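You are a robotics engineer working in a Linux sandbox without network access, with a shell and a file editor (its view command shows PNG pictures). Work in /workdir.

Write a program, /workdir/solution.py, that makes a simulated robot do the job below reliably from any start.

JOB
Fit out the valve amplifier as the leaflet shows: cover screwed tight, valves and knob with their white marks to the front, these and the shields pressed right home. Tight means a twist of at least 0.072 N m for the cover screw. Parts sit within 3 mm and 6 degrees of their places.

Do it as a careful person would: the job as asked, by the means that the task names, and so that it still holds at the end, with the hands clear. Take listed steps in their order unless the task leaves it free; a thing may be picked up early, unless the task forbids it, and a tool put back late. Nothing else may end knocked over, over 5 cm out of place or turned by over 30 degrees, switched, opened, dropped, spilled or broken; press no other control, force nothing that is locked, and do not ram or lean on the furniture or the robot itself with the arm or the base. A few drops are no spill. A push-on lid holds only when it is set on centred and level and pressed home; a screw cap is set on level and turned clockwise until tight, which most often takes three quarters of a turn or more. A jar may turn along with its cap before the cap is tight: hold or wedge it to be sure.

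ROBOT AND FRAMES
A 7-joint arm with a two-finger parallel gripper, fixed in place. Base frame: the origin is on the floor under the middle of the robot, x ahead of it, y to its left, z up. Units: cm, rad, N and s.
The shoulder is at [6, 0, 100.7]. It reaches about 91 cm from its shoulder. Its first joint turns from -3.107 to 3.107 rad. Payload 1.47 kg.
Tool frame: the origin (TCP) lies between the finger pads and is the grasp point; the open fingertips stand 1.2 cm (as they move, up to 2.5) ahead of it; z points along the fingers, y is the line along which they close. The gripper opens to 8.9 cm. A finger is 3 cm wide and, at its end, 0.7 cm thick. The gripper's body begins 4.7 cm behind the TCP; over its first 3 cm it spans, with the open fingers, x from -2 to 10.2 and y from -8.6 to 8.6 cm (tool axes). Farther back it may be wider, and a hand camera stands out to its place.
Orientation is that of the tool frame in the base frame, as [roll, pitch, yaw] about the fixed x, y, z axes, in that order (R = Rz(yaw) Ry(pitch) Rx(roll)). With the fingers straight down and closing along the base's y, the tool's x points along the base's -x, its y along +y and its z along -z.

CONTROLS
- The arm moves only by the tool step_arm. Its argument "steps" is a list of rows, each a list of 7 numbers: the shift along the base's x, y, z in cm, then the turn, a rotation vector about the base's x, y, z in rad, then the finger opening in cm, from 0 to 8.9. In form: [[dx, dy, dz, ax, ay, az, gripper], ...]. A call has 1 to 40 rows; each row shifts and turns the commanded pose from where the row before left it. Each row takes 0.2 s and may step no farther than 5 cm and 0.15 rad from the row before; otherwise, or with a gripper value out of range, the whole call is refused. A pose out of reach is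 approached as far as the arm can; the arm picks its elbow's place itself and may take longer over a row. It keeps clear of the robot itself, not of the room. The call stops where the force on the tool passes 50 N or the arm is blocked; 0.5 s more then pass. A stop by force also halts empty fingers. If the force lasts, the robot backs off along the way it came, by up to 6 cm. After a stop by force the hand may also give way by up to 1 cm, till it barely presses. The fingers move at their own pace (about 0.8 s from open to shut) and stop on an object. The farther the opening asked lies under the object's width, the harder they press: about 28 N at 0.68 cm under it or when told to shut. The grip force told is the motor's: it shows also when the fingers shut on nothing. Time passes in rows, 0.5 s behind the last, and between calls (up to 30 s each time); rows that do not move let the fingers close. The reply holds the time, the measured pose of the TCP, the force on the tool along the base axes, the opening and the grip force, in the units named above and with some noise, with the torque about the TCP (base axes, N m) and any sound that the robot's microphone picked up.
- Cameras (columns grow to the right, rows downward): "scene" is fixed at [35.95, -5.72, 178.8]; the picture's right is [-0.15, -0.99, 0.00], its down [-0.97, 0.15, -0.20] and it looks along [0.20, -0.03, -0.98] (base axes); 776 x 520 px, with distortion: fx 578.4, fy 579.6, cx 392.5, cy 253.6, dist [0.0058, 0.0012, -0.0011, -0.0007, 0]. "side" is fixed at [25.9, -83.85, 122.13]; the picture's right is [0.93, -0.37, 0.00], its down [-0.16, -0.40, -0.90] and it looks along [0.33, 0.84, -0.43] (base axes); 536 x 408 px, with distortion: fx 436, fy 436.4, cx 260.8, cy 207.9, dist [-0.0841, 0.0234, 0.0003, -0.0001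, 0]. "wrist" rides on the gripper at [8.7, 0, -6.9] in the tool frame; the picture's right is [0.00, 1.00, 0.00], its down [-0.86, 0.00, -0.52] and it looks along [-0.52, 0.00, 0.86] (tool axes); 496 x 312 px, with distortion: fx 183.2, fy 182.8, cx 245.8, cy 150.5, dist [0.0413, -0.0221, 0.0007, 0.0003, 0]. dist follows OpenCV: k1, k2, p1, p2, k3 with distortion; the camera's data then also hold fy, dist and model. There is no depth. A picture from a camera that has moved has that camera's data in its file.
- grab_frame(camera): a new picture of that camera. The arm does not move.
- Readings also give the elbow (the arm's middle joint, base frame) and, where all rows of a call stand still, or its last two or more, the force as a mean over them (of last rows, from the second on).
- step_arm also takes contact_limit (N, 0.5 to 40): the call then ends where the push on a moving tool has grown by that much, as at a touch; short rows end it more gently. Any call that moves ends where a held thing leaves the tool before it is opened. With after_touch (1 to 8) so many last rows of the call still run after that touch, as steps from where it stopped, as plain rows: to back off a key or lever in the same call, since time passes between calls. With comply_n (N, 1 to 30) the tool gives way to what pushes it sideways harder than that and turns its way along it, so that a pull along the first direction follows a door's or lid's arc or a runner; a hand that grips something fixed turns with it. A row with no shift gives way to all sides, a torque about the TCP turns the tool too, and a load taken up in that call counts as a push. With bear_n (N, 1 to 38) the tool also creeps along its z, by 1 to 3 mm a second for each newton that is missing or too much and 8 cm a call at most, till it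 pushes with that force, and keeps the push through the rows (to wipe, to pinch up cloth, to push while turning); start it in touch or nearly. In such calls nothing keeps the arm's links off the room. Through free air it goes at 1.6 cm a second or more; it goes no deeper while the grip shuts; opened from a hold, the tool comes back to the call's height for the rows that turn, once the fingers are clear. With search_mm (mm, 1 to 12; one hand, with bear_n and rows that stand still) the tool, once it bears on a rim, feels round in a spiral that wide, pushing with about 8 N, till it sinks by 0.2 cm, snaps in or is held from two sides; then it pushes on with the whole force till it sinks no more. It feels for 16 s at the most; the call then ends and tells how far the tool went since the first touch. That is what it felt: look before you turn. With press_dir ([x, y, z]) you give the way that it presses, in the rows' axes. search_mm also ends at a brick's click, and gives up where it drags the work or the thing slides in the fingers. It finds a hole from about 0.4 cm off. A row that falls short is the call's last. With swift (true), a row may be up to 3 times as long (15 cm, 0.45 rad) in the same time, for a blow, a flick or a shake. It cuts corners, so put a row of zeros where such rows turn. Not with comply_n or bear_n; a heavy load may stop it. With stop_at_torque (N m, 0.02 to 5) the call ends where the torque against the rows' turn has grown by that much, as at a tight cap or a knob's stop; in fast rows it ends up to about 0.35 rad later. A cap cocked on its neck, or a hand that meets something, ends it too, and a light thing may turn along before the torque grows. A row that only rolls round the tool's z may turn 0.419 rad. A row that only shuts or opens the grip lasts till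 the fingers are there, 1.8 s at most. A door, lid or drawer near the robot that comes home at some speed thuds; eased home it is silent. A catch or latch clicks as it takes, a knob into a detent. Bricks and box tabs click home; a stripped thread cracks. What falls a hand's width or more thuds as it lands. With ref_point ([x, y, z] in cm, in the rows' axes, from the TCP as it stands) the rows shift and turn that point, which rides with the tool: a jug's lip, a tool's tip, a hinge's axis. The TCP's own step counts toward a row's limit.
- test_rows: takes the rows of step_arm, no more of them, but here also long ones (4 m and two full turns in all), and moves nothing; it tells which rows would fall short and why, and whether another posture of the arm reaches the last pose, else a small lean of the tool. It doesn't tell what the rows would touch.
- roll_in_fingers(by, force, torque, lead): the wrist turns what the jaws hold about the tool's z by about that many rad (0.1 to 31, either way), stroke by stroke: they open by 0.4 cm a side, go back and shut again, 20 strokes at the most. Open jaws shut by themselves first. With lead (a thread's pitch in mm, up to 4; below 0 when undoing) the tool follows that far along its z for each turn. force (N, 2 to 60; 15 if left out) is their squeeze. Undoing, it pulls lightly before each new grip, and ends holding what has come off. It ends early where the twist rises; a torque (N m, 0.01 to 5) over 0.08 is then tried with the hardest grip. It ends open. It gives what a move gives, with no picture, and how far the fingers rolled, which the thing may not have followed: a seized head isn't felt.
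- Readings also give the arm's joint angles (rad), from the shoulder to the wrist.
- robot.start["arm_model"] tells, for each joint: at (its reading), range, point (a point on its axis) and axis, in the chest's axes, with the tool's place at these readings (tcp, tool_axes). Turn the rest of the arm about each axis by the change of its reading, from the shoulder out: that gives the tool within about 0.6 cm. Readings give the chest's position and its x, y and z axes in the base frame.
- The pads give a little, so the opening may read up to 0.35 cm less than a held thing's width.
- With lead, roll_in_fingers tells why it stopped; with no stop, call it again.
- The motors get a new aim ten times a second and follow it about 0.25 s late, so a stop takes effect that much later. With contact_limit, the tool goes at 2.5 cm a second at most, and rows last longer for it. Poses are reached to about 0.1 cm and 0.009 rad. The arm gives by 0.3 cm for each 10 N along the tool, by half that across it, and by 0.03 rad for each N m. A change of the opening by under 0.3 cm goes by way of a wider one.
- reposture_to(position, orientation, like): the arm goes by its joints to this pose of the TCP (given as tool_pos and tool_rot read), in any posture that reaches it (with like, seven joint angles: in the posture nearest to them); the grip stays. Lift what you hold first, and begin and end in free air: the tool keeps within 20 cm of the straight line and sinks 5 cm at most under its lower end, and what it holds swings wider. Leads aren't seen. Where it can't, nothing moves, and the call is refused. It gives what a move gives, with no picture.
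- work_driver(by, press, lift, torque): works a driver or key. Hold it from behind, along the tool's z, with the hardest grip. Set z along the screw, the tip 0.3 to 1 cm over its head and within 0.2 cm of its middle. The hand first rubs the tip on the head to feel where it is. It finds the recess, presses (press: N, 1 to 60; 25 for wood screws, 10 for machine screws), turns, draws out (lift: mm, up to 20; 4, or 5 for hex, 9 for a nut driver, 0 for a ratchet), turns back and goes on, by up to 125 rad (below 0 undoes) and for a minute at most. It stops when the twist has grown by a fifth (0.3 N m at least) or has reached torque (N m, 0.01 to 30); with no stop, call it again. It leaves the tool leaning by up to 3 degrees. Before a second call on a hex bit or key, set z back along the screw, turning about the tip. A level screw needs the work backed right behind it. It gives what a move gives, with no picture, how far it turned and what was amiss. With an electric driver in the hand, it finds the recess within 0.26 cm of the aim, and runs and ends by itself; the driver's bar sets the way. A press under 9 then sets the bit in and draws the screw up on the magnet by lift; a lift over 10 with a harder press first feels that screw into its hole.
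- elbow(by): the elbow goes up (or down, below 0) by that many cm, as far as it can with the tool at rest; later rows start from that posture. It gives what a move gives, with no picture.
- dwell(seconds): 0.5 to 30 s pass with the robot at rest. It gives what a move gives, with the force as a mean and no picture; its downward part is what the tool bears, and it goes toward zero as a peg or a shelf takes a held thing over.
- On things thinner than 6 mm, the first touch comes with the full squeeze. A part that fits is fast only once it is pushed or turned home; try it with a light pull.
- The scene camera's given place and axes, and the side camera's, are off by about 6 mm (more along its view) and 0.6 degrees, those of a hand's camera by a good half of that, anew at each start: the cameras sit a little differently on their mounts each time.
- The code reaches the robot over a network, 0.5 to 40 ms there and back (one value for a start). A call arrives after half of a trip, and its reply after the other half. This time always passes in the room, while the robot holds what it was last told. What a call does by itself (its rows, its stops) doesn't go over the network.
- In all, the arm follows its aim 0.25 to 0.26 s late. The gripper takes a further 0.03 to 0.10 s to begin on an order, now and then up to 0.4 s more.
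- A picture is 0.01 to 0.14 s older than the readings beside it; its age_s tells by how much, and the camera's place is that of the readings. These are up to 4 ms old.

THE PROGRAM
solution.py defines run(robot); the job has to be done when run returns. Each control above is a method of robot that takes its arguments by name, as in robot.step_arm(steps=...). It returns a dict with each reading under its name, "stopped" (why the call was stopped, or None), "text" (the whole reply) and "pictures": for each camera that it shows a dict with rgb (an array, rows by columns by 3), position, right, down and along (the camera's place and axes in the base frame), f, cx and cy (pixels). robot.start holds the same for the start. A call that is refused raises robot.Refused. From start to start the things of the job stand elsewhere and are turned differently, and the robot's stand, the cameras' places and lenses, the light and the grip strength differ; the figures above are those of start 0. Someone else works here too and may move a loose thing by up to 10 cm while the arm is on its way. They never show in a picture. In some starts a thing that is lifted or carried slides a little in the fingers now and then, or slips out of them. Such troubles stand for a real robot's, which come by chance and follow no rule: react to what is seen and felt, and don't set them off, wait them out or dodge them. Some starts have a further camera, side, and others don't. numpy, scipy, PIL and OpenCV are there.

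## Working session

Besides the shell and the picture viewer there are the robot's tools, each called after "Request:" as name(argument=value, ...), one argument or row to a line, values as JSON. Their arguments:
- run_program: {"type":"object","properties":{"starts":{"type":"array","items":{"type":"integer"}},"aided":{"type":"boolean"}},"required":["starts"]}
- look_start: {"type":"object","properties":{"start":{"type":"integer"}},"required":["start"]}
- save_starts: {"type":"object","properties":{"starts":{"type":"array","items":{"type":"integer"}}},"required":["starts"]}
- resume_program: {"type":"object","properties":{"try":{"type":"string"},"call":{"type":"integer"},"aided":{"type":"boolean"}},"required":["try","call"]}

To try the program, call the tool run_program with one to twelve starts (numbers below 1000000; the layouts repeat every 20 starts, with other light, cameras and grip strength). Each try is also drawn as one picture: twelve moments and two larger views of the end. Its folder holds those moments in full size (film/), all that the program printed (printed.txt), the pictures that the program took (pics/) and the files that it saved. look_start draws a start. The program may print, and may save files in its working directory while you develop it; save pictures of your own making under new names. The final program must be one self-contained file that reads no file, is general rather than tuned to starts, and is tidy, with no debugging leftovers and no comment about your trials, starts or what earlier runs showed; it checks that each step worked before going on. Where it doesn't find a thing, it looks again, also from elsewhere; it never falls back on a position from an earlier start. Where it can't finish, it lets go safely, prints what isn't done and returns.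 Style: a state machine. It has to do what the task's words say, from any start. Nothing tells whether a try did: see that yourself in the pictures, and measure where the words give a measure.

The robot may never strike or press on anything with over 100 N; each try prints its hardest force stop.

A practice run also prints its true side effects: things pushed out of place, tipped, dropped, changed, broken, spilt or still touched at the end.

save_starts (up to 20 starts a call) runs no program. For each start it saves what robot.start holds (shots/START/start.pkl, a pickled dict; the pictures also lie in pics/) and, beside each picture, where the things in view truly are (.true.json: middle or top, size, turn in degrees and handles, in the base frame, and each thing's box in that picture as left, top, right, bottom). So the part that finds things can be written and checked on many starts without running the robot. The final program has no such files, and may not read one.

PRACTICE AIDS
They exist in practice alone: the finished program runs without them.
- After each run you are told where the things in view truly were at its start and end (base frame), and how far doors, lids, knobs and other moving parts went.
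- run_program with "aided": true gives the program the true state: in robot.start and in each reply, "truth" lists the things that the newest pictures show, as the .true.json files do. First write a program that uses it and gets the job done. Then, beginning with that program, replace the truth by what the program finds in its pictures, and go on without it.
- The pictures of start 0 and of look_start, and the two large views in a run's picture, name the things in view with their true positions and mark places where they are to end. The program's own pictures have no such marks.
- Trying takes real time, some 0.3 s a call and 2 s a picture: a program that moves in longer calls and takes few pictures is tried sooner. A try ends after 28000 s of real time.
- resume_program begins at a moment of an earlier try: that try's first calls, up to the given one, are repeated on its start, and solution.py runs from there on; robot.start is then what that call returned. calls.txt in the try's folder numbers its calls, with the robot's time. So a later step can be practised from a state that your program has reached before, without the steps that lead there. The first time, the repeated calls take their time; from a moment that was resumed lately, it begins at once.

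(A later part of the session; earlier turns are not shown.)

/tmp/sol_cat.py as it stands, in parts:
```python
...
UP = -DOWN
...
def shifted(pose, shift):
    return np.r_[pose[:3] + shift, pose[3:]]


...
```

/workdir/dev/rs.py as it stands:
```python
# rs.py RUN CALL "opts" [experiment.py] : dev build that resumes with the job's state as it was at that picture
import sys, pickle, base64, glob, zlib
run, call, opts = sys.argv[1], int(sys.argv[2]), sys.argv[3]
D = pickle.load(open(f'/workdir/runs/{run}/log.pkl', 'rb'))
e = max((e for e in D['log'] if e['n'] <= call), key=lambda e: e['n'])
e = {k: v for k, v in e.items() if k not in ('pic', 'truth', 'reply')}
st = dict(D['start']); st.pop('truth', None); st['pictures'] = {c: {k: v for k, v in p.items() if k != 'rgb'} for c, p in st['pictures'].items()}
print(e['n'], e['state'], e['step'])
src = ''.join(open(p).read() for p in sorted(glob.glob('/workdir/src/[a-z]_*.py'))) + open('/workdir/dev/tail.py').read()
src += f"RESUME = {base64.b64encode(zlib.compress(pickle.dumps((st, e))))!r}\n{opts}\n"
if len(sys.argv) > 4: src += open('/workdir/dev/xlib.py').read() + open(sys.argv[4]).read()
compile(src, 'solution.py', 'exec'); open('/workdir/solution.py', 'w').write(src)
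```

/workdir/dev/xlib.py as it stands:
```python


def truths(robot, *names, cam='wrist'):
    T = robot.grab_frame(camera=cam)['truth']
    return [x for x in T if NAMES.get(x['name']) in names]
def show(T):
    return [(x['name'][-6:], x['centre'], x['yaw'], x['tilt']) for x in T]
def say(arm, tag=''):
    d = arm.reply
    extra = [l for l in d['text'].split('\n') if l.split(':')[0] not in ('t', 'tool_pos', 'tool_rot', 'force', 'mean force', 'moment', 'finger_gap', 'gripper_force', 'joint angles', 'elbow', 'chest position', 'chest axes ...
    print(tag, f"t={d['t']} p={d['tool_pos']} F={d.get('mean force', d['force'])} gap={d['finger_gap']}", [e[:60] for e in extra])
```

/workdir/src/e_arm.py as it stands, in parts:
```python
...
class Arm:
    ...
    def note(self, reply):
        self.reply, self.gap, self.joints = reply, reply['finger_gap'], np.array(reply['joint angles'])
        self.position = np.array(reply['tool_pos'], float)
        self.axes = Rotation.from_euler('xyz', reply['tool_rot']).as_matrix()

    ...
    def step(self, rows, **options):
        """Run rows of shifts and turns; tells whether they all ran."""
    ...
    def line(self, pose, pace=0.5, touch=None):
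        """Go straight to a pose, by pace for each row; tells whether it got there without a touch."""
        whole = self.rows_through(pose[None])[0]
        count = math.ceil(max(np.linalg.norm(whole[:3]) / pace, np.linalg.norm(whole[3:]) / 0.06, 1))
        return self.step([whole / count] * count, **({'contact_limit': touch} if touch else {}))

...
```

```bash
cd /workdir; cat > dev/x8.py <<'EOF'
def experiment(robot, job):
    arm = job.arm; arm.opening = 0.0
    def tr():
        T = robot.grab_frame(camera='wrist')['truth']
        s = [x for x in T if x['name'] == 'cover screw' and x['centre'][1] < -5]; d = [x for x in T if 'shaft' in x['name'] and x['centre'][1] < 10]
        return s and (s[0]['centre'][2], s[0]['yaw']), d and d[0]['now']
    def press(rows, f, turn, **kw):
        ok = arm.step([[0, 0, 0, 0, 0, turn]] * rows, bear_n=f, press_dir=[0, 0, -1], **kw); d = arm.reply
        print(f"f={f} t={d['t']} p={d['tool_pos']} F={d['force']} Mz={d['moment'][2]}", (d['stopped'] or '')[:70], d['text'].partition('heard')[2][:40], tr()); return ok
    for f in (5, 6, 7, 8): press(8, f, 0.0)
    for k in range(3):
        if not press(25, 8, -0.004, stop_at_torque=0.1): break
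    arm.line(shifted(arm.pose, UP * 1.0)); print(tr(), truths(robot, 'screw', cam='scene'))
    try:
        d = robot.work_driver(by=3.0, press=10, lift=4, torque=0.12); arm.note(d); print(d['text'].replace('\n', ' | ')[:190]); print(d['text'].replace('\n', ' | ')[-190:]); print(tr())
    except Exception as e: print(e)
EOF
python3 dev/rs.py 025_start3 85 "" dev/x8.py
```

```text
85 check ('fit', 'left screw')
```

Request:
resume_program(
  try="029_start3",
  call=108,
  aided=true,
)

```text
start 3: the program ran to its end; ended at 214 s after 17 calls; force stops 0; side effects: triode tool power is still touched; picture: runs/031_start3/film.png
truly, at the start (base frame, cm): amplifier chassis middle [53.8, -3.0, 78.5], turned -90.0 degrees; transformer cover middle [53.9, -26.8, 75.6], turned -83.0 degrees; cover screw middle [62.2, -30.3, 75.6], turned -143.0 degrees; cover screw middle [64.4, -33.2, 75.6], turned -143.0 degrees; volume knob middle [65.4, -23.4, 73.9], turned -55.0 degrees; rectifier valve middle [69.3, 20.9, 79.5], turned -128.0 degrees; driver valve middle [55.7, 24.4, 78.6], turned 172.0 degrees; driver valve middle [61.6, 18.6, 78.6], turned -113.0 degrees; power valve middle [63.4, 26.7, 80.4], turned 157.0 degrees; power valve middle [71.0, 29.0, 80.4], turned -148.0 degrees; valve shield middle [43.3, -25.2, 77.1], turned -178.0 degrees; valve shield middle [47.5, -37.1, 77.1], turned -165.0 degrees; electric cross screwdriver middle [73.3, -24.4, 88.9], turned -102.0 degrees; way bar (green end pushed in: it drives in; red: o middle [72.9, -24.3, 83.8], slid to 0.5 (shut -0.5, open 0.5); electric cross screwdriver shaft middle [73.4, -24.4, 78.5], turned to -0.0 degrees (shut 0.0, open 360.0); cover screw block middle [63.3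, -31.8, 74.2], turned -53.0 degrees
truly, at the end (base frame, cm): amplifier chassis middle [53.8, -3.0, 78.5], turned -90.0 degrees; transformer cover middle [60.4, -3.1, 81.4], turned 89.0 degrees; volume knob middle [65.4, -23.4, 73.9], turned -55.0 degrees; rectifier valve middle [69.3, 20.9, 79.5], turned -128.0 degrees; driver valve middle [55.7, 24.4, 78.6], turned 172.0 degrees; driver valve middle [61.6, 18.6, 78.6], turned -113.0 degrees; power valve middle [63.4, 26.7, 80.4], turned 157.0 degrees; power valve middle [71.0, 29.0, 80.4], turned -148.0 degrees; valve shield middle [43.3, -25.2, 77.1], turned -178.0 degrees; valve shield middle [47.5, -37.1, 77.1], turned -165.0 degrees; electric cross screwdriver middle [59.4, -6.5, 98.9], turned -111.0 degrees; way bar (green end pushed in: it drives in; red: o middle [60.0, -6.7, 93.9], slid to 0.5 (shut -0.5, open 0.5); electric cross screwdriver shaft middle [61.6, -7.4, 88.8], turned to -5923.8 degrees (shut 0.0, open 360.0); cross screwdriver middle [72.3, -3.3, 74.5], turned -108.0 degrees; blue screwdriver block middle [73.5, -24.5, 76.5], turned -102.0 degrees; cover screw block middle [63.2, -31.6, 74.2], turned -52.0 degrees
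truly, parts that move: way bar (green end pushed in: it drives in; red: o slides from -5 (shut) to 5 (open) mm: 5 at the start, 5 to 5 on the way, 5 at the end; electric cross screwdriver shaft turns from 0 (shut) to 360 (open) degrees: -0 at the start, -5923.8 to -0 on the way, -5923.8 at the end
f=5 t=174.5 p=[60.41, -6.95, 103.17] F=[-0.9, 1.3, 2.1] Mz=0.03   ([], -0.0)
f=6 t=176.7 p=[60.38, -6.95, 103.14] F=[-0.6, 0.2, 2.9] Mz=0.01   ([], -144.3)
f=7 t=178.8 p=[60.39, -6.93, 103.08] F=[-1.1, 0.3, 3.1] Mz=-0.01   ([], -375.1)
f=8 t=181.0 p=[60.41, -6.98, 103.0] F=[-1.3, 1.0, 4.4] Mz=0.03   ([], -736.4)
f=8 t=186.6 p=[60.44, -6.95, 102.75] F=[-0.7, -0.1, 4.3] Mz=0.02   ([], -1763.2)
f=8 t=190.1 p=[60.48, -6.97, 102.58] F=[0.9, 0.0, -0.2] Mz=0.07 stopped in row 15: the torque grew by the amount asked; the commanded   ([], -2276.0)
([], -2276.0) []
t: 213.9 | tool_pos: [58.79, -6.23, 101.98] | tool_rot: [-3.14, -0.801, -0.351] | force: [0.1, 0.6, -3.0] | moment: [-0.01, 0.03, -0.01] | finger_gap: 4.22 | gripper_force: 21.8 | joint angl
lbow: [5.69, 0.91, 130.4] | chest position: [0.01, 0.01, 100.69] | chest axes: [[1.0, 0.0, -0.0001], [0.0, 1.0, 0.0], [0.0001, 0.0, 1.0]] | turned: 0.0 | stopped: the bit has left its recess
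([], -5923.8)
```

```bash
cd /workdir; wc -l src/*.py; ls dev runs | head -100; cat dev/mk.sh
```

```text
  192 src/a_head.py
  312 src/b_plan.py
  235 src/c_see.py
  202 src/d_fit.py
  197 src/e_arm.py
  352 src/f_job.py
 1490 total
dev:
ba.py
ba2.py
base.py
cam.py
e1.py
e10.py
e11.py
e12.py
e13.py
e14.py
e15.py
e2.py
e3.py
e4.py
e5.py
e6.py
e7.py
e8.py
e9.py
k0.py
m0.pkl
mk.sh
mont.py
rs.py
t_coarse.py
t_dist.py
t_drv.py
t_fit.py
t_hand.py
t_hand2.py
t_knob.py
t_plan.py
t_shape.py
t_shape2.py
t_tall.py
t_top.py
tail.py
tw.py
x1.py
x2.py
x3.py
x4.py
x5.py
x6.py
x7.py
x8.py
xk.sh
xlib.py

runs:
002_start0
003_start0
004_start0
005_start0
006_start0
007_start0
008_start0
009_start19
010_start19
011_start0
012_start0
013_start0
014_start0
015_start0
016_start0
017_start0
020_start7
021_start1
022_start1
023_start1
024_start1
024_start2
024_start5
024_start6
025_start0
025_start1
025_start2
025_start3
025_start4
025_start5
025_start6
025_start7
026_start3
027_start3
028_start3
029_start3
030_start3
031_start3
#!/bin/bash
# mk.sh final | mk.sh "TIGHTEN=False; ..."
cd /workdir
if [ "$1" = final ]; then cat src/[a-z]_*.py > solution.py
else (cat src/[a-z]_*.py dev/tail.py; echo "$1") > solution.py; fi
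python3 -m py_compile solution.py && wc -l solution.py
```

```bash
cd /workdir; cat src/a_head.py src/b_plan.py
```

```text
"""Fit out the valve amplifier: cover, two screws, knob, rectifier, driver valves, shields, power valves.

Units are cm, rad and N, in the robot's base frame. A hand pose is (x, y, z, yaw, tilt): the hand's camera
stands out toward yaw, and a positive tilt swings the fingers toward the camera's side. The chassis frame
has u toward its back and v toward its left; its front is -u.
"""
import itertools
import math
from dataclasses import dataclass, replace
from enum import Enum, auto

import cv2
import numpy as np
from scipy.optimize import least_squares
from scipy.spatial.transform import Rotation

# ---------------------------------------------------------------------------------------------------- the kit

BENCH_Z = 73.0          # nominal height of the bench; the chassis fit measures it
DECK = 5.8              # top of the chassis over the bench
POST = 5.0              # top of the cover's posts over the deck
PIN = 1.5               # length of a valve's pins
SCREW_PITCH_MM = 0.8
SCREW_TWIST = 0.1       # N m asked of the fingers, well over the 0.072 that counts as tight
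DOWN = np.array([0.0, 0.0, -1.0])
UP = -DOWN


@dataclass(frozen=True)
class Kind:
    """Shape of a thing: an upright box with rounded corners, which is a cylinder when half is (0, 0)."""
    half: tuple
    radius: float
    height: float
    grip_at: float = 0.0    # height of the TCP over the thing's foot while it is held

    @property
    def width(self):
        return 2 * (self.half[1] + self.radius)


KINDS = {
    'chassis': Kind((10.0, 15.0), 0.0, DECK),
    'rack': Kind((10.5, 6.0), 0.0, 2.6),
    'block': Kind((3.6, 1.8), 0.0, 2.4),
    'tall tool': Kind((1.8, 1.8), 0.5, 22.6),
    'tool stand': Kind((5.25, 3.5), 0.2, 7.0),
    'cover': Kind((5.0, 2.8), 0.0, 5.2, 4.2),
    'screw': Kind((0.0, 0.0), 0.45, 2.0, 4.0),
    'knob': Kind((0.0, 0.0), 1.4, 1.8, 2.85),
    'rectifier': Kind((0.0, 0.0), 1.8, 10.9, 8.2),
    'driver': Kind((0.0, 0.0), 1.5, 9.0, 6.6),
    'shield': Kind((0.0, 0.0), 2.1, 8.1, 7.0),
    'power': Kind((0.0, 0.0), 2.3, 12.7, 9.2),
}
VALVES = ('rectifier', 'driver', 'power')
MARKED = VALVES + ('knob',)
# What a holder is stocked with: kind, u, v and height of its foot in the holder's frame.
HOLES = {'rack': (('rectifier', 4.0, -3.6, 1.1), ('driver', -4.0, -3.6, 1.1), ('driver', -8.0, 3.6, 1.1),
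                  ('power', 0.0, 3.6, 1.1), ('power', 8.0, 3.6, 1.1)),
         'block': (('screw', -1.8, 0.0, 1.6), ('screw', 1.8, 0.0, 1.6)),
         'tool stand': (('tall tool', 0.0, 0.0, 0.0),)}
HOLDER = {kind: holder for holder, holes in HOLES.items() for kind, *_ in holes}
# What stands on the bare chassis: u, v, half sizes, radius, height over the deck.
FIXTURES = ((6.6, 11.8, 3.0, 3.0, 0.0, 5.2), (6.6, -11.8, 3.0, 3.0, 0.0, 5.2), (6.6, 0.0, 2.4, 4.5, 0.0, POST),
            (-6.0, 6.8, 0.0, 0.0, 1.9, 1.3), (-6.0, -6.8, 0.0, 0.0, 1.9, 1.3), (-6.6, 0.0, 0.0, 0.0, 0.3, 1.5))


@dataclass(frozen=True)
class Place:
    """Where a part belongs. Heights are those of the part's foot over the deck."""
    name: str
    kind: str
    u: float
    v: float
    home: float             # when it is fitted
    meet: float             # where it first meets its counterpart
    clear: float            # where it passes over all that stands at the place

    @property
    def turn(self):
        """Yaw of the fitted part in the chassis frame; None where any will do."""
        return {'cover': math.pi / 2, 'screw': None, 'shield': None}.get(self.kind, math.pi)


PLACES = (
    Place('cover', 'cover', 6.6, 0.0, 0.0, 0.0, POST),
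    Place('right screw', 'screw', 6.6, -3.9, 4.1, 5.2, 5.2),
    Place('left screw', 'screw', 6.6, 3.9, 4.1, 5.2, 5.2),
    Place('knob', 'knob', -6.6, 0.0, 0.2, 1.5, 1.5),
    Place('rectifier', 'rectifier', -0.2, 0.0, -PIN, 0.0, 0.0),
    Place('right driver valve', 'driver', -6.0, -6.8, -PIN, 0.0, 1.3),
    Place('left driver valve', 'driver', -6.0, 6.8, -PIN, 0.0, 1.3),
    Place('right shield', 'shield', -6.0, -6.8, 0.0, 1.3, 7.6),
    Place('left shield', 'shield', -6.0, 6.8, 0.0, 1.3, 7.6),
    Place('right power valve', 'power', -0.4, -11.8, -PIN, 0.0, 0.0),
    Place('left power valve', 'power', -0.4, 11.8, -PIN, 0.0, 0.0),
)


@dataclass(eq=False)
class Thing:
    """A thing on the bench. The yaw of a knob or a valve is the direction of its white mark."""
    kind: str
    foot: np.ndarray
    yaw: float = 0.0
    score: float = 0.0
    hole: tuple = None      # the holder's kind and the hole's number, for what stands in a holder

    def is_like(self, other):
        return other is not None and self.kind == other.kind and math.dist(self.foot, other.foot) < 1.7

    def point(self, u, v, w=0.0):
        return self.foot + rot_z(self.yaw) @ [u, v, w]

    def prism(self):
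        shape = KINDS[self.kind]
        return (*self.foot[:2], self.yaw, *shape.half, shape.radius, self.foot[2] + shape.height)


class Trouble(Exception):
    """A step did not work; the state machine decides what follows."""


# --------------------------------------------------------------------------------------------------- geometry

def wrap(angle):
    return (angle + math.pi) % (2 * math.pi) - math.pi


def unit(v):
    return v / np.maximum(np.linalg.norm(v, axis=-1, keepdims=True), 1e-9)


def rot_z(angle):
    c, s = math.cos(angle), math.sin(angle)
    return np.array([[c, -s, 0.0], [s, c, 0.0], [0.0, 0.0, 1.0]])


def tool_axes(yaw, tilt):
    """Rotation matrices of the tool for one or many yaws and tilts."""
    yaw, tilt = np.broadcast_arrays(np.asarray(yaw, float), np.asarray(tilt, float))
    cy, sy, ct, st = np.cos(yaw), np.sin(yaw), np.cos(tilt), np.sin(tilt)
    return np.stack([np.stack([cy * ct, sy, cy * st], -1), np.stack([sy * ct, -cy, sy * st], -1),
                     np.stack([st, 0 * st, -ct], -1)], -2)


def shifted(pose, shift):
    return np.r_[pose[:3] + shift, pose[3:]]


@dataclass
class Hold:
    """How a part sits in the fingers."""
    kind: str
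    foot: np.ndarray        # the part's foot in the tool frame
    lean: float             # the tool's tilt at which the part is upright
    spin: float             # the part's yaw less the tool's

    @classmethod
    def planned(cls, kind, lean, spin, aside=0.0, higher=0.0):
        """The hold that keeps the fingertips' lower corner off whatever the part stands on."""
        shape, inward = KINDS[kind], tool_axes(0.0, lean).T
        if kind == 'screw':
            return cls(kind, np.array([-0.7 * np.sign(lean), 0.0, 2.5]) + inward @ DOWN * 1.5, lean, spin)
        if kind == 'knob':
            rise = 0.35 + higher + abs(math.sin(lean)) * (1.5 + aside * np.sign(lean))
            return cls(kind, np.array([aside, 0.0, 2.5]) + inward @ DOWN * rise, lean, spin)
        return cls(kind, inward @ [aside, 0.0, -shape.grip_at - higher], lean, spin)

    def pose(self, foot, yaw):
        """The hand pose that has the part upright, with this foot and yaw."""
        turn = yaw - self.spin
        return np.r_[foot - tool_axes(turn, self.lean) @ self.foot, turn, self.lean]

    def bite(self):
        """How much of the part's height lies between the pads."""
        return KINDS[self.kind].height - (self.foot[2] - 2.5) / math.cos(self.lean)

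    def axes(self):
        """The part's axes in the tool frame."""
        return tool_axes(0.0, self.lean).T @ rot_z(self.spin)

    def spheres(self):
        shape = KINDS[self.kind]
        if self.kind == 'cover':
            own = [(x, y, 1.4, 1.8) for x in (-3.7, -1.2, 1.2, 3.7) for y in (-1.5, 1.5)]
        else:
            r = min(shape.radius, 1.2)
            own = [(0.0, 0.0, r, r)] + [(0.0, 0.0, z, shape.radius) for z in np.arange(3.0, shape.height - 1, 2.0)]
        own = np.array(own)
        return np.c_[own[:, :3] @ self.axes().T + self.foot, own[:, 3]]


# --------------------------------------------------------------------------------------------------- planning

CAMERA_IN_TOOL = np.array([8.673, -0.008, -6.957])
MAX_ROLL = 2.8          # the last joint stays inside this
LEANS = np.radians([0, 7, -7, 13, -13, 19, -19, 25, -25, 32, -32])
# How far off its middle and how much higher than usual each kind may be held where room is short.
SHIFTS = {kind: ((0.0,), (0.0,)) for kind in KINDS} | {
    'cover': ((0.0, 1.0, -1.0, 2.0, -2.0, 3.0, -3.0), (0.0, 0.7, 1.4)), 'knob': ((0.0, 0.9, -0.9), (0.0, 0.3, 0.6))}


def tip_length(opening):
    """How far the fingertips stand ahead of the TCP."""
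    return float(np.interp(opening, [0.0, 3.0, 4.2, 5.6, 7.2, 8.9], [2.5, 2.5, 2.4, 2.2, 1.85, 1.25]))


def hand_spheres(opening):
    """Spheres (x, y, z, radius) in the tool frame that fill out the hand."""
    half, tip = opening / 2, tip_length(opening)
    spheres = [(0, 0, -7.0, 2.5), (0, 0, -17, 4.5), (0, 0, -22, 4.8),
               (9.3, 0, -8, 2.1), (6, 0, -10.6, 1.3), (-4.2, 0, -9.4, 2.0), (-4.2, 0, -11.4, 2.0)]
    pivot, knuckle = np.array([half + 1.1, tip - 4.4]), np.array([4.2 + 0.72 * half, tip - 6.7 - 0.28 * half])
    for side in (-1, 1):
        spheres += [(x, side * (half + out), tip - back, r) for x in (-1.0, 1.0)
                    for out, back, r in ((0.35, 0.5, 0.5), (0.45, 1.5, 0.65), (0.6, 2.7, 0.8))]
        spheres += [(0, side * y, z, 1.55) for y, z in (pivot, (pivot + knuckle) / 2, knuckle, (knuckle + (4.5, -9.5)) / 2)]
        spheres += [(0, side * y, z, r) for y, z, r in ((2.9, -6.9, 2.5), (2.3, -9.8, 3.1), (1.6, -12.8, 3.7))]
    return np.array(spheres, float)


def prism_gaps(points, prisms):
    """Level distance from points to the outlines of upright prisms, one column for each prism."""
    dx, dy = points[..., 0, None] - prisms[:, 0], points[..., 1, None] - prisms[:, 1]
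    c, s = np.cos(prisms[:, 2]), np.sin(prisms[:, 2])
    u, v = np.abs(c * dx + s * dy) - prisms[:, 3], np.abs(c * dy - s * dx) - prisms[:, 4]
    return np.hypot(np.maximum(u, 0), np.maximum(v, 0)) + np.minimum(np.maximum(u, v), 0) - prisms[:, 5]


class Kinematics:
    """The arm with its elbow straight up, solved for many poses at once."""

    def __init__(self, start):
        model, chest = start['arm_model'], np.array(start['chest axes']).T
        points = np.array(model['point']) @ chest.T + start['chest position']
        tcp = chest @ model['tcp'] + start['chest position']
        self.shoulder, elbow, wrist = points[1], points[3], points[5]
        self.upper, self.fore = np.linalg.norm(elbow - self.shoulder), np.linalg.norm(wrist - elbow)
        self.fore_skew = math.acos(unit(wrist - elbow) @ unit(chest @ model['axis'][4]))
        self.upper_skew = math.acos(unit(elbow - self.shoulder) @ unit(chest @ model['axis'][2]))
        local = Rotation.from_euler('xyz', start['tool_rot']).inv().apply(wrist - tcp)
        self.hand, self.offset = -local[2], math.hypot(*local[:2])
        self.roll_zero = model['at'][6] + math.atan2(local[1], local[0])

    def polar(self, pose, roll=0.0):
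        """Azimuth, radius, height, yaw from the azimuth (wound as the last joint's roll tells), tilt."""
        x, y = pose[:2] - self.shoulder[:2]
        azimuth = math.atan2(y, x)
        return np.array([azimuth, math.hypot(x, y), pose[2], wrap(pose[3] - azimuth + roll) - roll, pose[4]])

    def from_polar(self, polar):
        azimuth, radius, z, yaw, tilt = np.moveaxis(polar, -1, 0)
        return np.stack([self.shoulder[0] + radius * np.cos(azimuth), self.shoulder[1] + radius * np.sin(azimuth),
                         z, yaw + azimuth, tilt], -1)

    def solve(self, poses):
        """Joint angles, the wrist's place and the reach that is left, for each pose."""
        axes = tool_axes(poses[:, 3], poses[:, 4])
        along = axes[:, :, 2]
        hub = poses[:, :3] - self.hand * along
        forward = unit((hub - self.shoulder) * [1, 1, 0])
        for _ in range(10):
            out = unit(forward - along * np.sum(forward * along, 1, keepdims=True))
            wrist = hub - self.offset * out
            x, y, z = (wrist - self.shoulder).T
            span = np.sqrt(x * x + y * y + z * z)
            reached = np.minimum(span, self.upper + self.fore - 1e-3)
            rise, base = np.arcsin(z / span), np.arctan2(y, x)
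            at_wrist = np.arccos(np.clip((self.fore ** 2 + reached ** 2 - self.upper ** 2) / (2 * self.fore * reached), -1, 1))
            slope = rise - at_wrist - self.fore_skew
            forward = np.stack([np.cos(base) * np.cos(slope), np.sin(base) * np.cos(slope), np.sin(slope)], 1)
        at_shoulder = np.arcsin(np.clip(np.sin(at_wrist) * self.fore / self.upper, -1, 1))
        left = np.stack([-np.sin(base), np.cos(base), 0 * base], 1)
        hinge = unit(np.cross(forward, along))
        joints = np.stack([
            base, math.pi / 2 - rise - at_shoulder - self.upper_skew, 0 * base,
            at_shoulder + at_wrist + self.upper_skew + self.fore_skew,
            np.arctan2(np.sum(np.cross(left, hinge) * forward, 1), np.sum(left * hinge, 1)),
            np.arccos(np.clip(np.sum(forward * along, 1), -1, 1)),
            wrap(self.roll_zero - np.arctan2(-np.sum(out * axes[:, :, 1], 1), -np.sum(out * axes[:, :, 0], 1)))], 1)
        return joints, wrist, self.upper + self.fore - span

    @staticmethod
    def strain(joints, spare):
        """0 for an easy posture, 1 at the edge of what the arm follows well."""
        return np.maximum.reduce([(3.0 - spare) / 2.5, (0.65 - joints[:, 5]) / 0.3, (joints[:, 3] - 2.6) / 0.3,
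                                  (np.abs(joints[:, 6]) - MAX_ROLL + 0.3) / 0.3, (np.abs(joints[:, 4]) - 1.2) / 0.5,
                                  0 * spare])


class Planner:
    """Chooses holds and paths that the arm can follow and that keep the hand off the known things."""

    def __init__(self, kinematics, world):
        self.kin, self.world = kinematics, world

    def judge(self, poses, spheres, prisms):
        """Strain, clearance from known things and clearance from unknown ground, for each pose."""
        joints, wrist, spare = self.kin.solve(poses)
        centres = poses[:, None, :3] + np.einsum('nij,kj->nki', tool_axes(poses[:, 3], poses[:, 4]), spheres[:, :3])
        centres, radii = np.concatenate([centres, wrist[:, None]], 1), np.r_[spheres[:, 3], 7.0]
        aside, above = prism_gaps(centres, prisms), centres[..., 2, None] - prisms[:, 6]
        gaps = np.hypot(np.maximum(aside, 0), np.maximum(above, 0)) + np.minimum(np.maximum(aside, above), 0)
        large = radii > 1.5
        unknown = self.world.unknown_gaps(centres[:, large], self.kin.shoulder) - radii[large]
        return self.kin.strain(joints, spare), (gaps.min(2) - radii).min(1), unknown.min(1), joints[:, 6]

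    def cost(self, poses, spheres, prisms, least=0.15):
        """Cost of each of several short runs of poses; infinite where the hand cannot go."""
        strain, gap, unknown, _ = (a.reshape(poses.shape[:2]) for a in self.judge(poses.reshape(-1, 5), spheres, prisms))
        strain, gap, unknown = strain.max(1), gap.min(1), unknown.min(1)
        cost = 2 * strain ** 2 + 3 * np.maximum(1.3 - gap, 0) ** 2 + 0.4 * np.maximum(0.5 - unknown, 0)
        return np.where((strain > 1) | (gap < least), np.inf, cost)

    def opening_for(self, kind):
        return KINDS[kind].width + (1.8 if kind == 'cover' else 1.4)

    def hover(self, grasp, thing):
        """The pose from which the hand looks at a thing and goes in to it."""
        top = max(thing.foot[2] + KINDS[thing.kind].height + 5.0, self.world.bench + 11.5)
        return shifted(grasp, -tool_axes(*grasp[3:])[:, 2] * (top - grasp[2]) / math.cos(grasp[4]))

    def choose_hold(self, thing, place, avoid=()):
        """The cheapest hold that serves both where the thing stands and at its place: cost, hold, yaw at the place."""
        spins = (0.0, math.pi) if thing.kind == 'cover' else np.radians(np.arange(-180, 180, 10))
        spheres, prisms = hand_spheres(self.opening_for(thing.kind)), self.world.prisms(without=thing)
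        best = (math.inf, None, None)
        for extra, aside, higher in sorted((0.15 * a * a + 0.7 * h, a, h) for a, h in itertools.product(*SHIFTS[thing.kind])):
            if extra >= best[0]:
                break
            holds, picks = [], []
            for lean, spin in itertools.product(LEANS, spins):
                hold = Hold.planned(thing.kind, lean, spin, aside, higher)
                grasp = hold.pose(thing.foot, thing.yaw)
                if hold.bite() > 0.4 and all(abs(wrap(grasp[3] - yaw)) > 0.4 for yaw in avoid):
                    hover = self.hover(grasp, thing)
                    holds.append(hold)
                    picks.append([grasp, (2 * grasp + hover) / 3, hover, shifted(grasp, UP * self.world.pull_out(thing))])
            if not holds:
                continue
            cost = self.cost(np.array(picks), spheres, prisms) + extra
            cost += [0.006 * math.degrees(hold.lean) ** 2 + self.sight_cost(hold) for hold in holds]
            for index in np.argsort(cost)[:120]:
                if cost[index] < best[0]:
                    yaw, setting = self.choose_yaw(holds[index], place)
                    best = min(best, (cost[index] + setting, holds[index], yaw), key=lambda option: option[0])
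        return best

    @staticmethod
    def sight_cost(hold):
        """The hand's camera should see a valve's stripe, and the knob's line is best seen from its side."""
        off = abs(wrap(hold.spin))
        if hold.kind in VALVES:
            return 4 * max(off - 0.6, 0) ** 2
        return 0.1 * off if hold.kind == 'knob' else 0.0

    def choose_yaw(self, hold, place):
        """The part's yaw at its place, where that is free, and the cost of setting it there."""
        if place.turn is None:
            yaws = hold.spin + np.radians(np.arange(-180, 180, 15))
        else:
            yaws = self.world.chassis.yaw + place.turn + np.array([0.0, math.pi] if place.kind == 'cover' else [0.0])
        heights = (place.home - 0.3, place.meet, place.clear + 2.0)
        poses = np.array([[hold.pose(self.world.site(place) + UP * height, yaw) for height in heights] for yaw in yaws])
        cost = self.cost(poses, hand_spheres(self.opening_for(hold.kind)), self.world.prisms(around=place))
        cost += 0.05 * np.abs([self.kin.polar(run[0])[3] for run in poses])
        return float(yaws[np.argmin(cost)]), float(cost.min())

    def view(self, target, start, height, side=None, yaws=np.arange(-2.5, 2.6, 0.5), tilts=(0.0, 0.3, -0.3)):
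        """A pose near start with the camera about that high over the target, and on that side of it."""
        azimuth, poses, extras = self.kin.polar(np.r_[target, 0.0, 0.0])[0], [], []
        for yaw, tilt, slant, higher in itertools.product(yaws, tilts, (0.4, 0.2, 0.6), (0.0, 4.0, -4.0)):
            axes = tool_axes(azimuth + yaw, tilt)
            sight = axes @ [-slant, 0.0, 1.0]
            camera = target + sight / sight[2] * (height + higher)
            pose = np.r_[camera - axes @ CAMERA_IN_TOOL, azimuth + yaw, tilt]
            extra = 0.02 * math.dist(pose[:3], start[:3]) + 0.25 * abs(yaw - self.kin.polar(start)[3])
            extra += 0.5 * abs(tilt) + 1.5 * abs(slant - 0.4) + 0.1 * abs(higher) + 5 * max(0.8 + sight[2] / np.linalg.norm(sight), 0)
            if side is not None:
                extra += 0.3 * np.linalg.norm((camera - target)[:2] - 0.45 * height * np.array([math.cos(side), math.sin(side)]))
            poses.append([pose])
            extras.append(extra)
        cost = self.cost(np.array(poses), hand_spheres(8.9), self.world.prisms(), least=2.0) + extras
        if not np.isfinite(cost.min()):
            raise Trouble('there is no pose to look from')
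        return poses[np.argmin(cost)][0]

    def between(self, corners):
        """Poses along the legs that join polar corners, one for each row of a move."""
        poses = []
        for a, b in zip(corners, corners[1:]):
            d = b - a
            length = math.sqrt((d[0] * max(a[1], b[1])) ** 2 + d[1] ** 2 + d[2] ** 2)
            count = math.ceil(max(length / 3.2, math.hypot(d[3] + d[0], d[4]) / 0.125) - 1e-6)
            poses += [a + d * k / count for k in range(1, count + 1)]
        return self.kin.from_polar(np.array(poses or [corners[-1]]))

    def route(self, start, roll, goal, spheres):
        """The shortest of a family of up, across and down paths that keeps well clear."""
        a, b = self.kin.polar(start, roll), self.kin.polar(goal)
        prisms = self.world.prisms()
        end_strain, end_gap, _, _ = self.judge(np.array([start, goal]), spheres, prisms)
        families = [[a, b]]
        for rise, radius, early in itertools.product((0, 3, 6, 10, 14, 19), (99, 68, 62, 54, 45), (0.0, 0.5, 1.0)):
            if (radius < 99 and radius >= max(a[1], b[1])) or (early and radius == 99):
                continue
            height, sides = max(a[2], b[2]) + rise, []
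            for end in (a, b):
                straight = np.r_[end[:2], end[2] + early * (height - end[2]), end[3:]]
                drawn_in = end[1] > radius
                sides.append([end, straight, np.r_[end[0], min(end[1], radius), height, end[3], end[4] * (not drawn_in)]])
            families.append(sides[0] + sides[1][::-1])
        best = (math.inf, None)
        for path in sorted(map(self.between, families), key=len):
            if 0.03 * len(path) >= best[0]:
                break
            strain, gap, unknown, rolls = self.judge(path, spheres, prisms)
            near = [np.linalg.norm(path[:, :3] - end[:3], axis=1) for end in (start, goal)]
            wanted = np.minimum.reduce([np.full(len(path), 3.0)] + [g + 0.25 * d for g, d in zip(end_gap, near)])
            leaving = np.arange(len(path)) < 4
            allowed = np.where(leaving, max(1.1, end_strain[0]), 1.1)
            jumps = np.abs(np.diff(rolls))[3:]
            if (strain > allowed).any() or (jumps > 0.6).any() or (gap < np.minimum(wanted - 0.3, 0.5)).any():
                continue
            cost = 0.03 * len(path) + 1.5 * max((wanted - gap).max(), 0) + 0.3 * max(-unknown.min(), 0)
            best = min(best, (cost, path), key=lambda option: option[0])
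        return best[1]


class World:
    """What is known of the bench."""

    def __init__(self):
        self.chassis = None
        self.loose = []         # holders, and the parts that stand by themselves
        self.emptied = set()    # the holders' holes that parts were taken from
        self.fitted = []        # places that have their part
        self.visited = []       # outlines of parts that were taken away: free ground

    @property
    def bench(self):
        return BENCH_Z if self.chassis is None else self.chassis.foot[2]

    def site(self, place):
        return self.chassis.point(place.u, place.v, DECK)

    def at_home(self, place):
        return Thing(place.kind, self.site(place) + UP * place.home, self.chassis.yaw + (place.turn or 0.0))

    def contents(self, holder):
        return [Thing(kind, holder.point(*at), wrap(holder.yaw + math.pi), hole=(holder.kind, number))
                for number, (kind, *at) in enumerate(HOLES.get(holder.kind, ())) if (holder.kind, number) not in self.emptied]

    def unfitted(self):
        return self.loose + [thing for holder in self.loose for thing in self.contents(holder)]

    def of_kind(self, kind):
        return [thing for thing in self.unfitted() if thing.kind == kind]

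    def wanted(self, kind):
        """How many things of a kind should stand about."""
        if kind in HOLES:
            return 2 if kind == 'tool stand' else 1
        return sum(place.kind == kind and place not in self.fitted for place in PLACES)

    def is_free(self, thing, others):
        """Whether a thing could stand there, beside the chassis and these others."""
        prisms = np.array([other.prism() for other in [self.chassis, *self.of_kind('tool stand'), *others]])
        return prism_gaps(thing.foot, prisms).min() > 0.3 * KINDS[thing.kind].width

    def merge(self, kind, found, picture):
        """Take new finds as the last word. Former ones stay while too few are known, first those that are out of view."""
        former = [thing for thing in self.of_kind(kind) if all(math.dist(thing.foot, new.foot) > 3.0 for new in found)]
        former.sort(key=lambda thing: bool(picture.shows(thing.foot)))
        self.loose = [thing for thing in self.loose if thing.kind != kind] + (found + former)[:self.wanted(kind)]

    def take(self, part):
        self.loose = [thing for thing in self.loose if not thing.is_like(part)]
        self.emptied.add(part.hole)
        self.visited.append(part.prism())

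    def pull_out(self, thing):
        """How far a part must rise straight up to be free of what it stands in."""
        return {'screw': 1.6, 'cover': 1.0, 'knob': 1.0, 'shield': 1.0}.get(thing.kind, PIN + 1.0)

    def prisms(self, without=None, around=None):
        """Outlines (x, y, yaw, half sizes, radius, top) of the obstacles, less those that the hand works at."""
        rows = [thing.prism() for thing in self.unfitted() if not thing.is_like(without)
                and not (without and (without.kind, thing.kind) == ('screw', 'block'))]
        own = [(*self.chassis.point(u, v)[:2], self.chassis.yaw, a, b, r, self.bench + DECK + h) for u, v, a, b, r, h in FIXTURES]
        own += [self.at_home(place).prism() for place in self.fitted] + [self.chassis.prism()]
        if around is not None:
            own = [row for row in own if prism_gaps(self.site(around), np.array([row]))[0] > 0]
        return np.array(rows + own + [(0.0, 0.0, 0.0, 0.0, 0.0, 500.0, self.bench - 1.5)])

    def unknown_gaps(self, points, shoulder):
        """Behind the work, ground that is not known is taken to rise like a leaning leaflet."""
        known = [thing.prism() for thing in self.loose if thing.kind != 'tool stand']
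        away = prism_gaps(points, np.array(known + self.visited + [self.chassis.prism()])).min(-1) - 4.0
        behind = np.linalg.norm(points[..., :2] - shoulder[:2], axis=-1) - math.dist(self.chassis.foot[:2], shoulder[:2]) - 14.0
        over = points[..., 2] - self.bench
        return np.maximum((over - 2.2 * np.minimum(away, behind)) / 2.42, over - 32.0)
```

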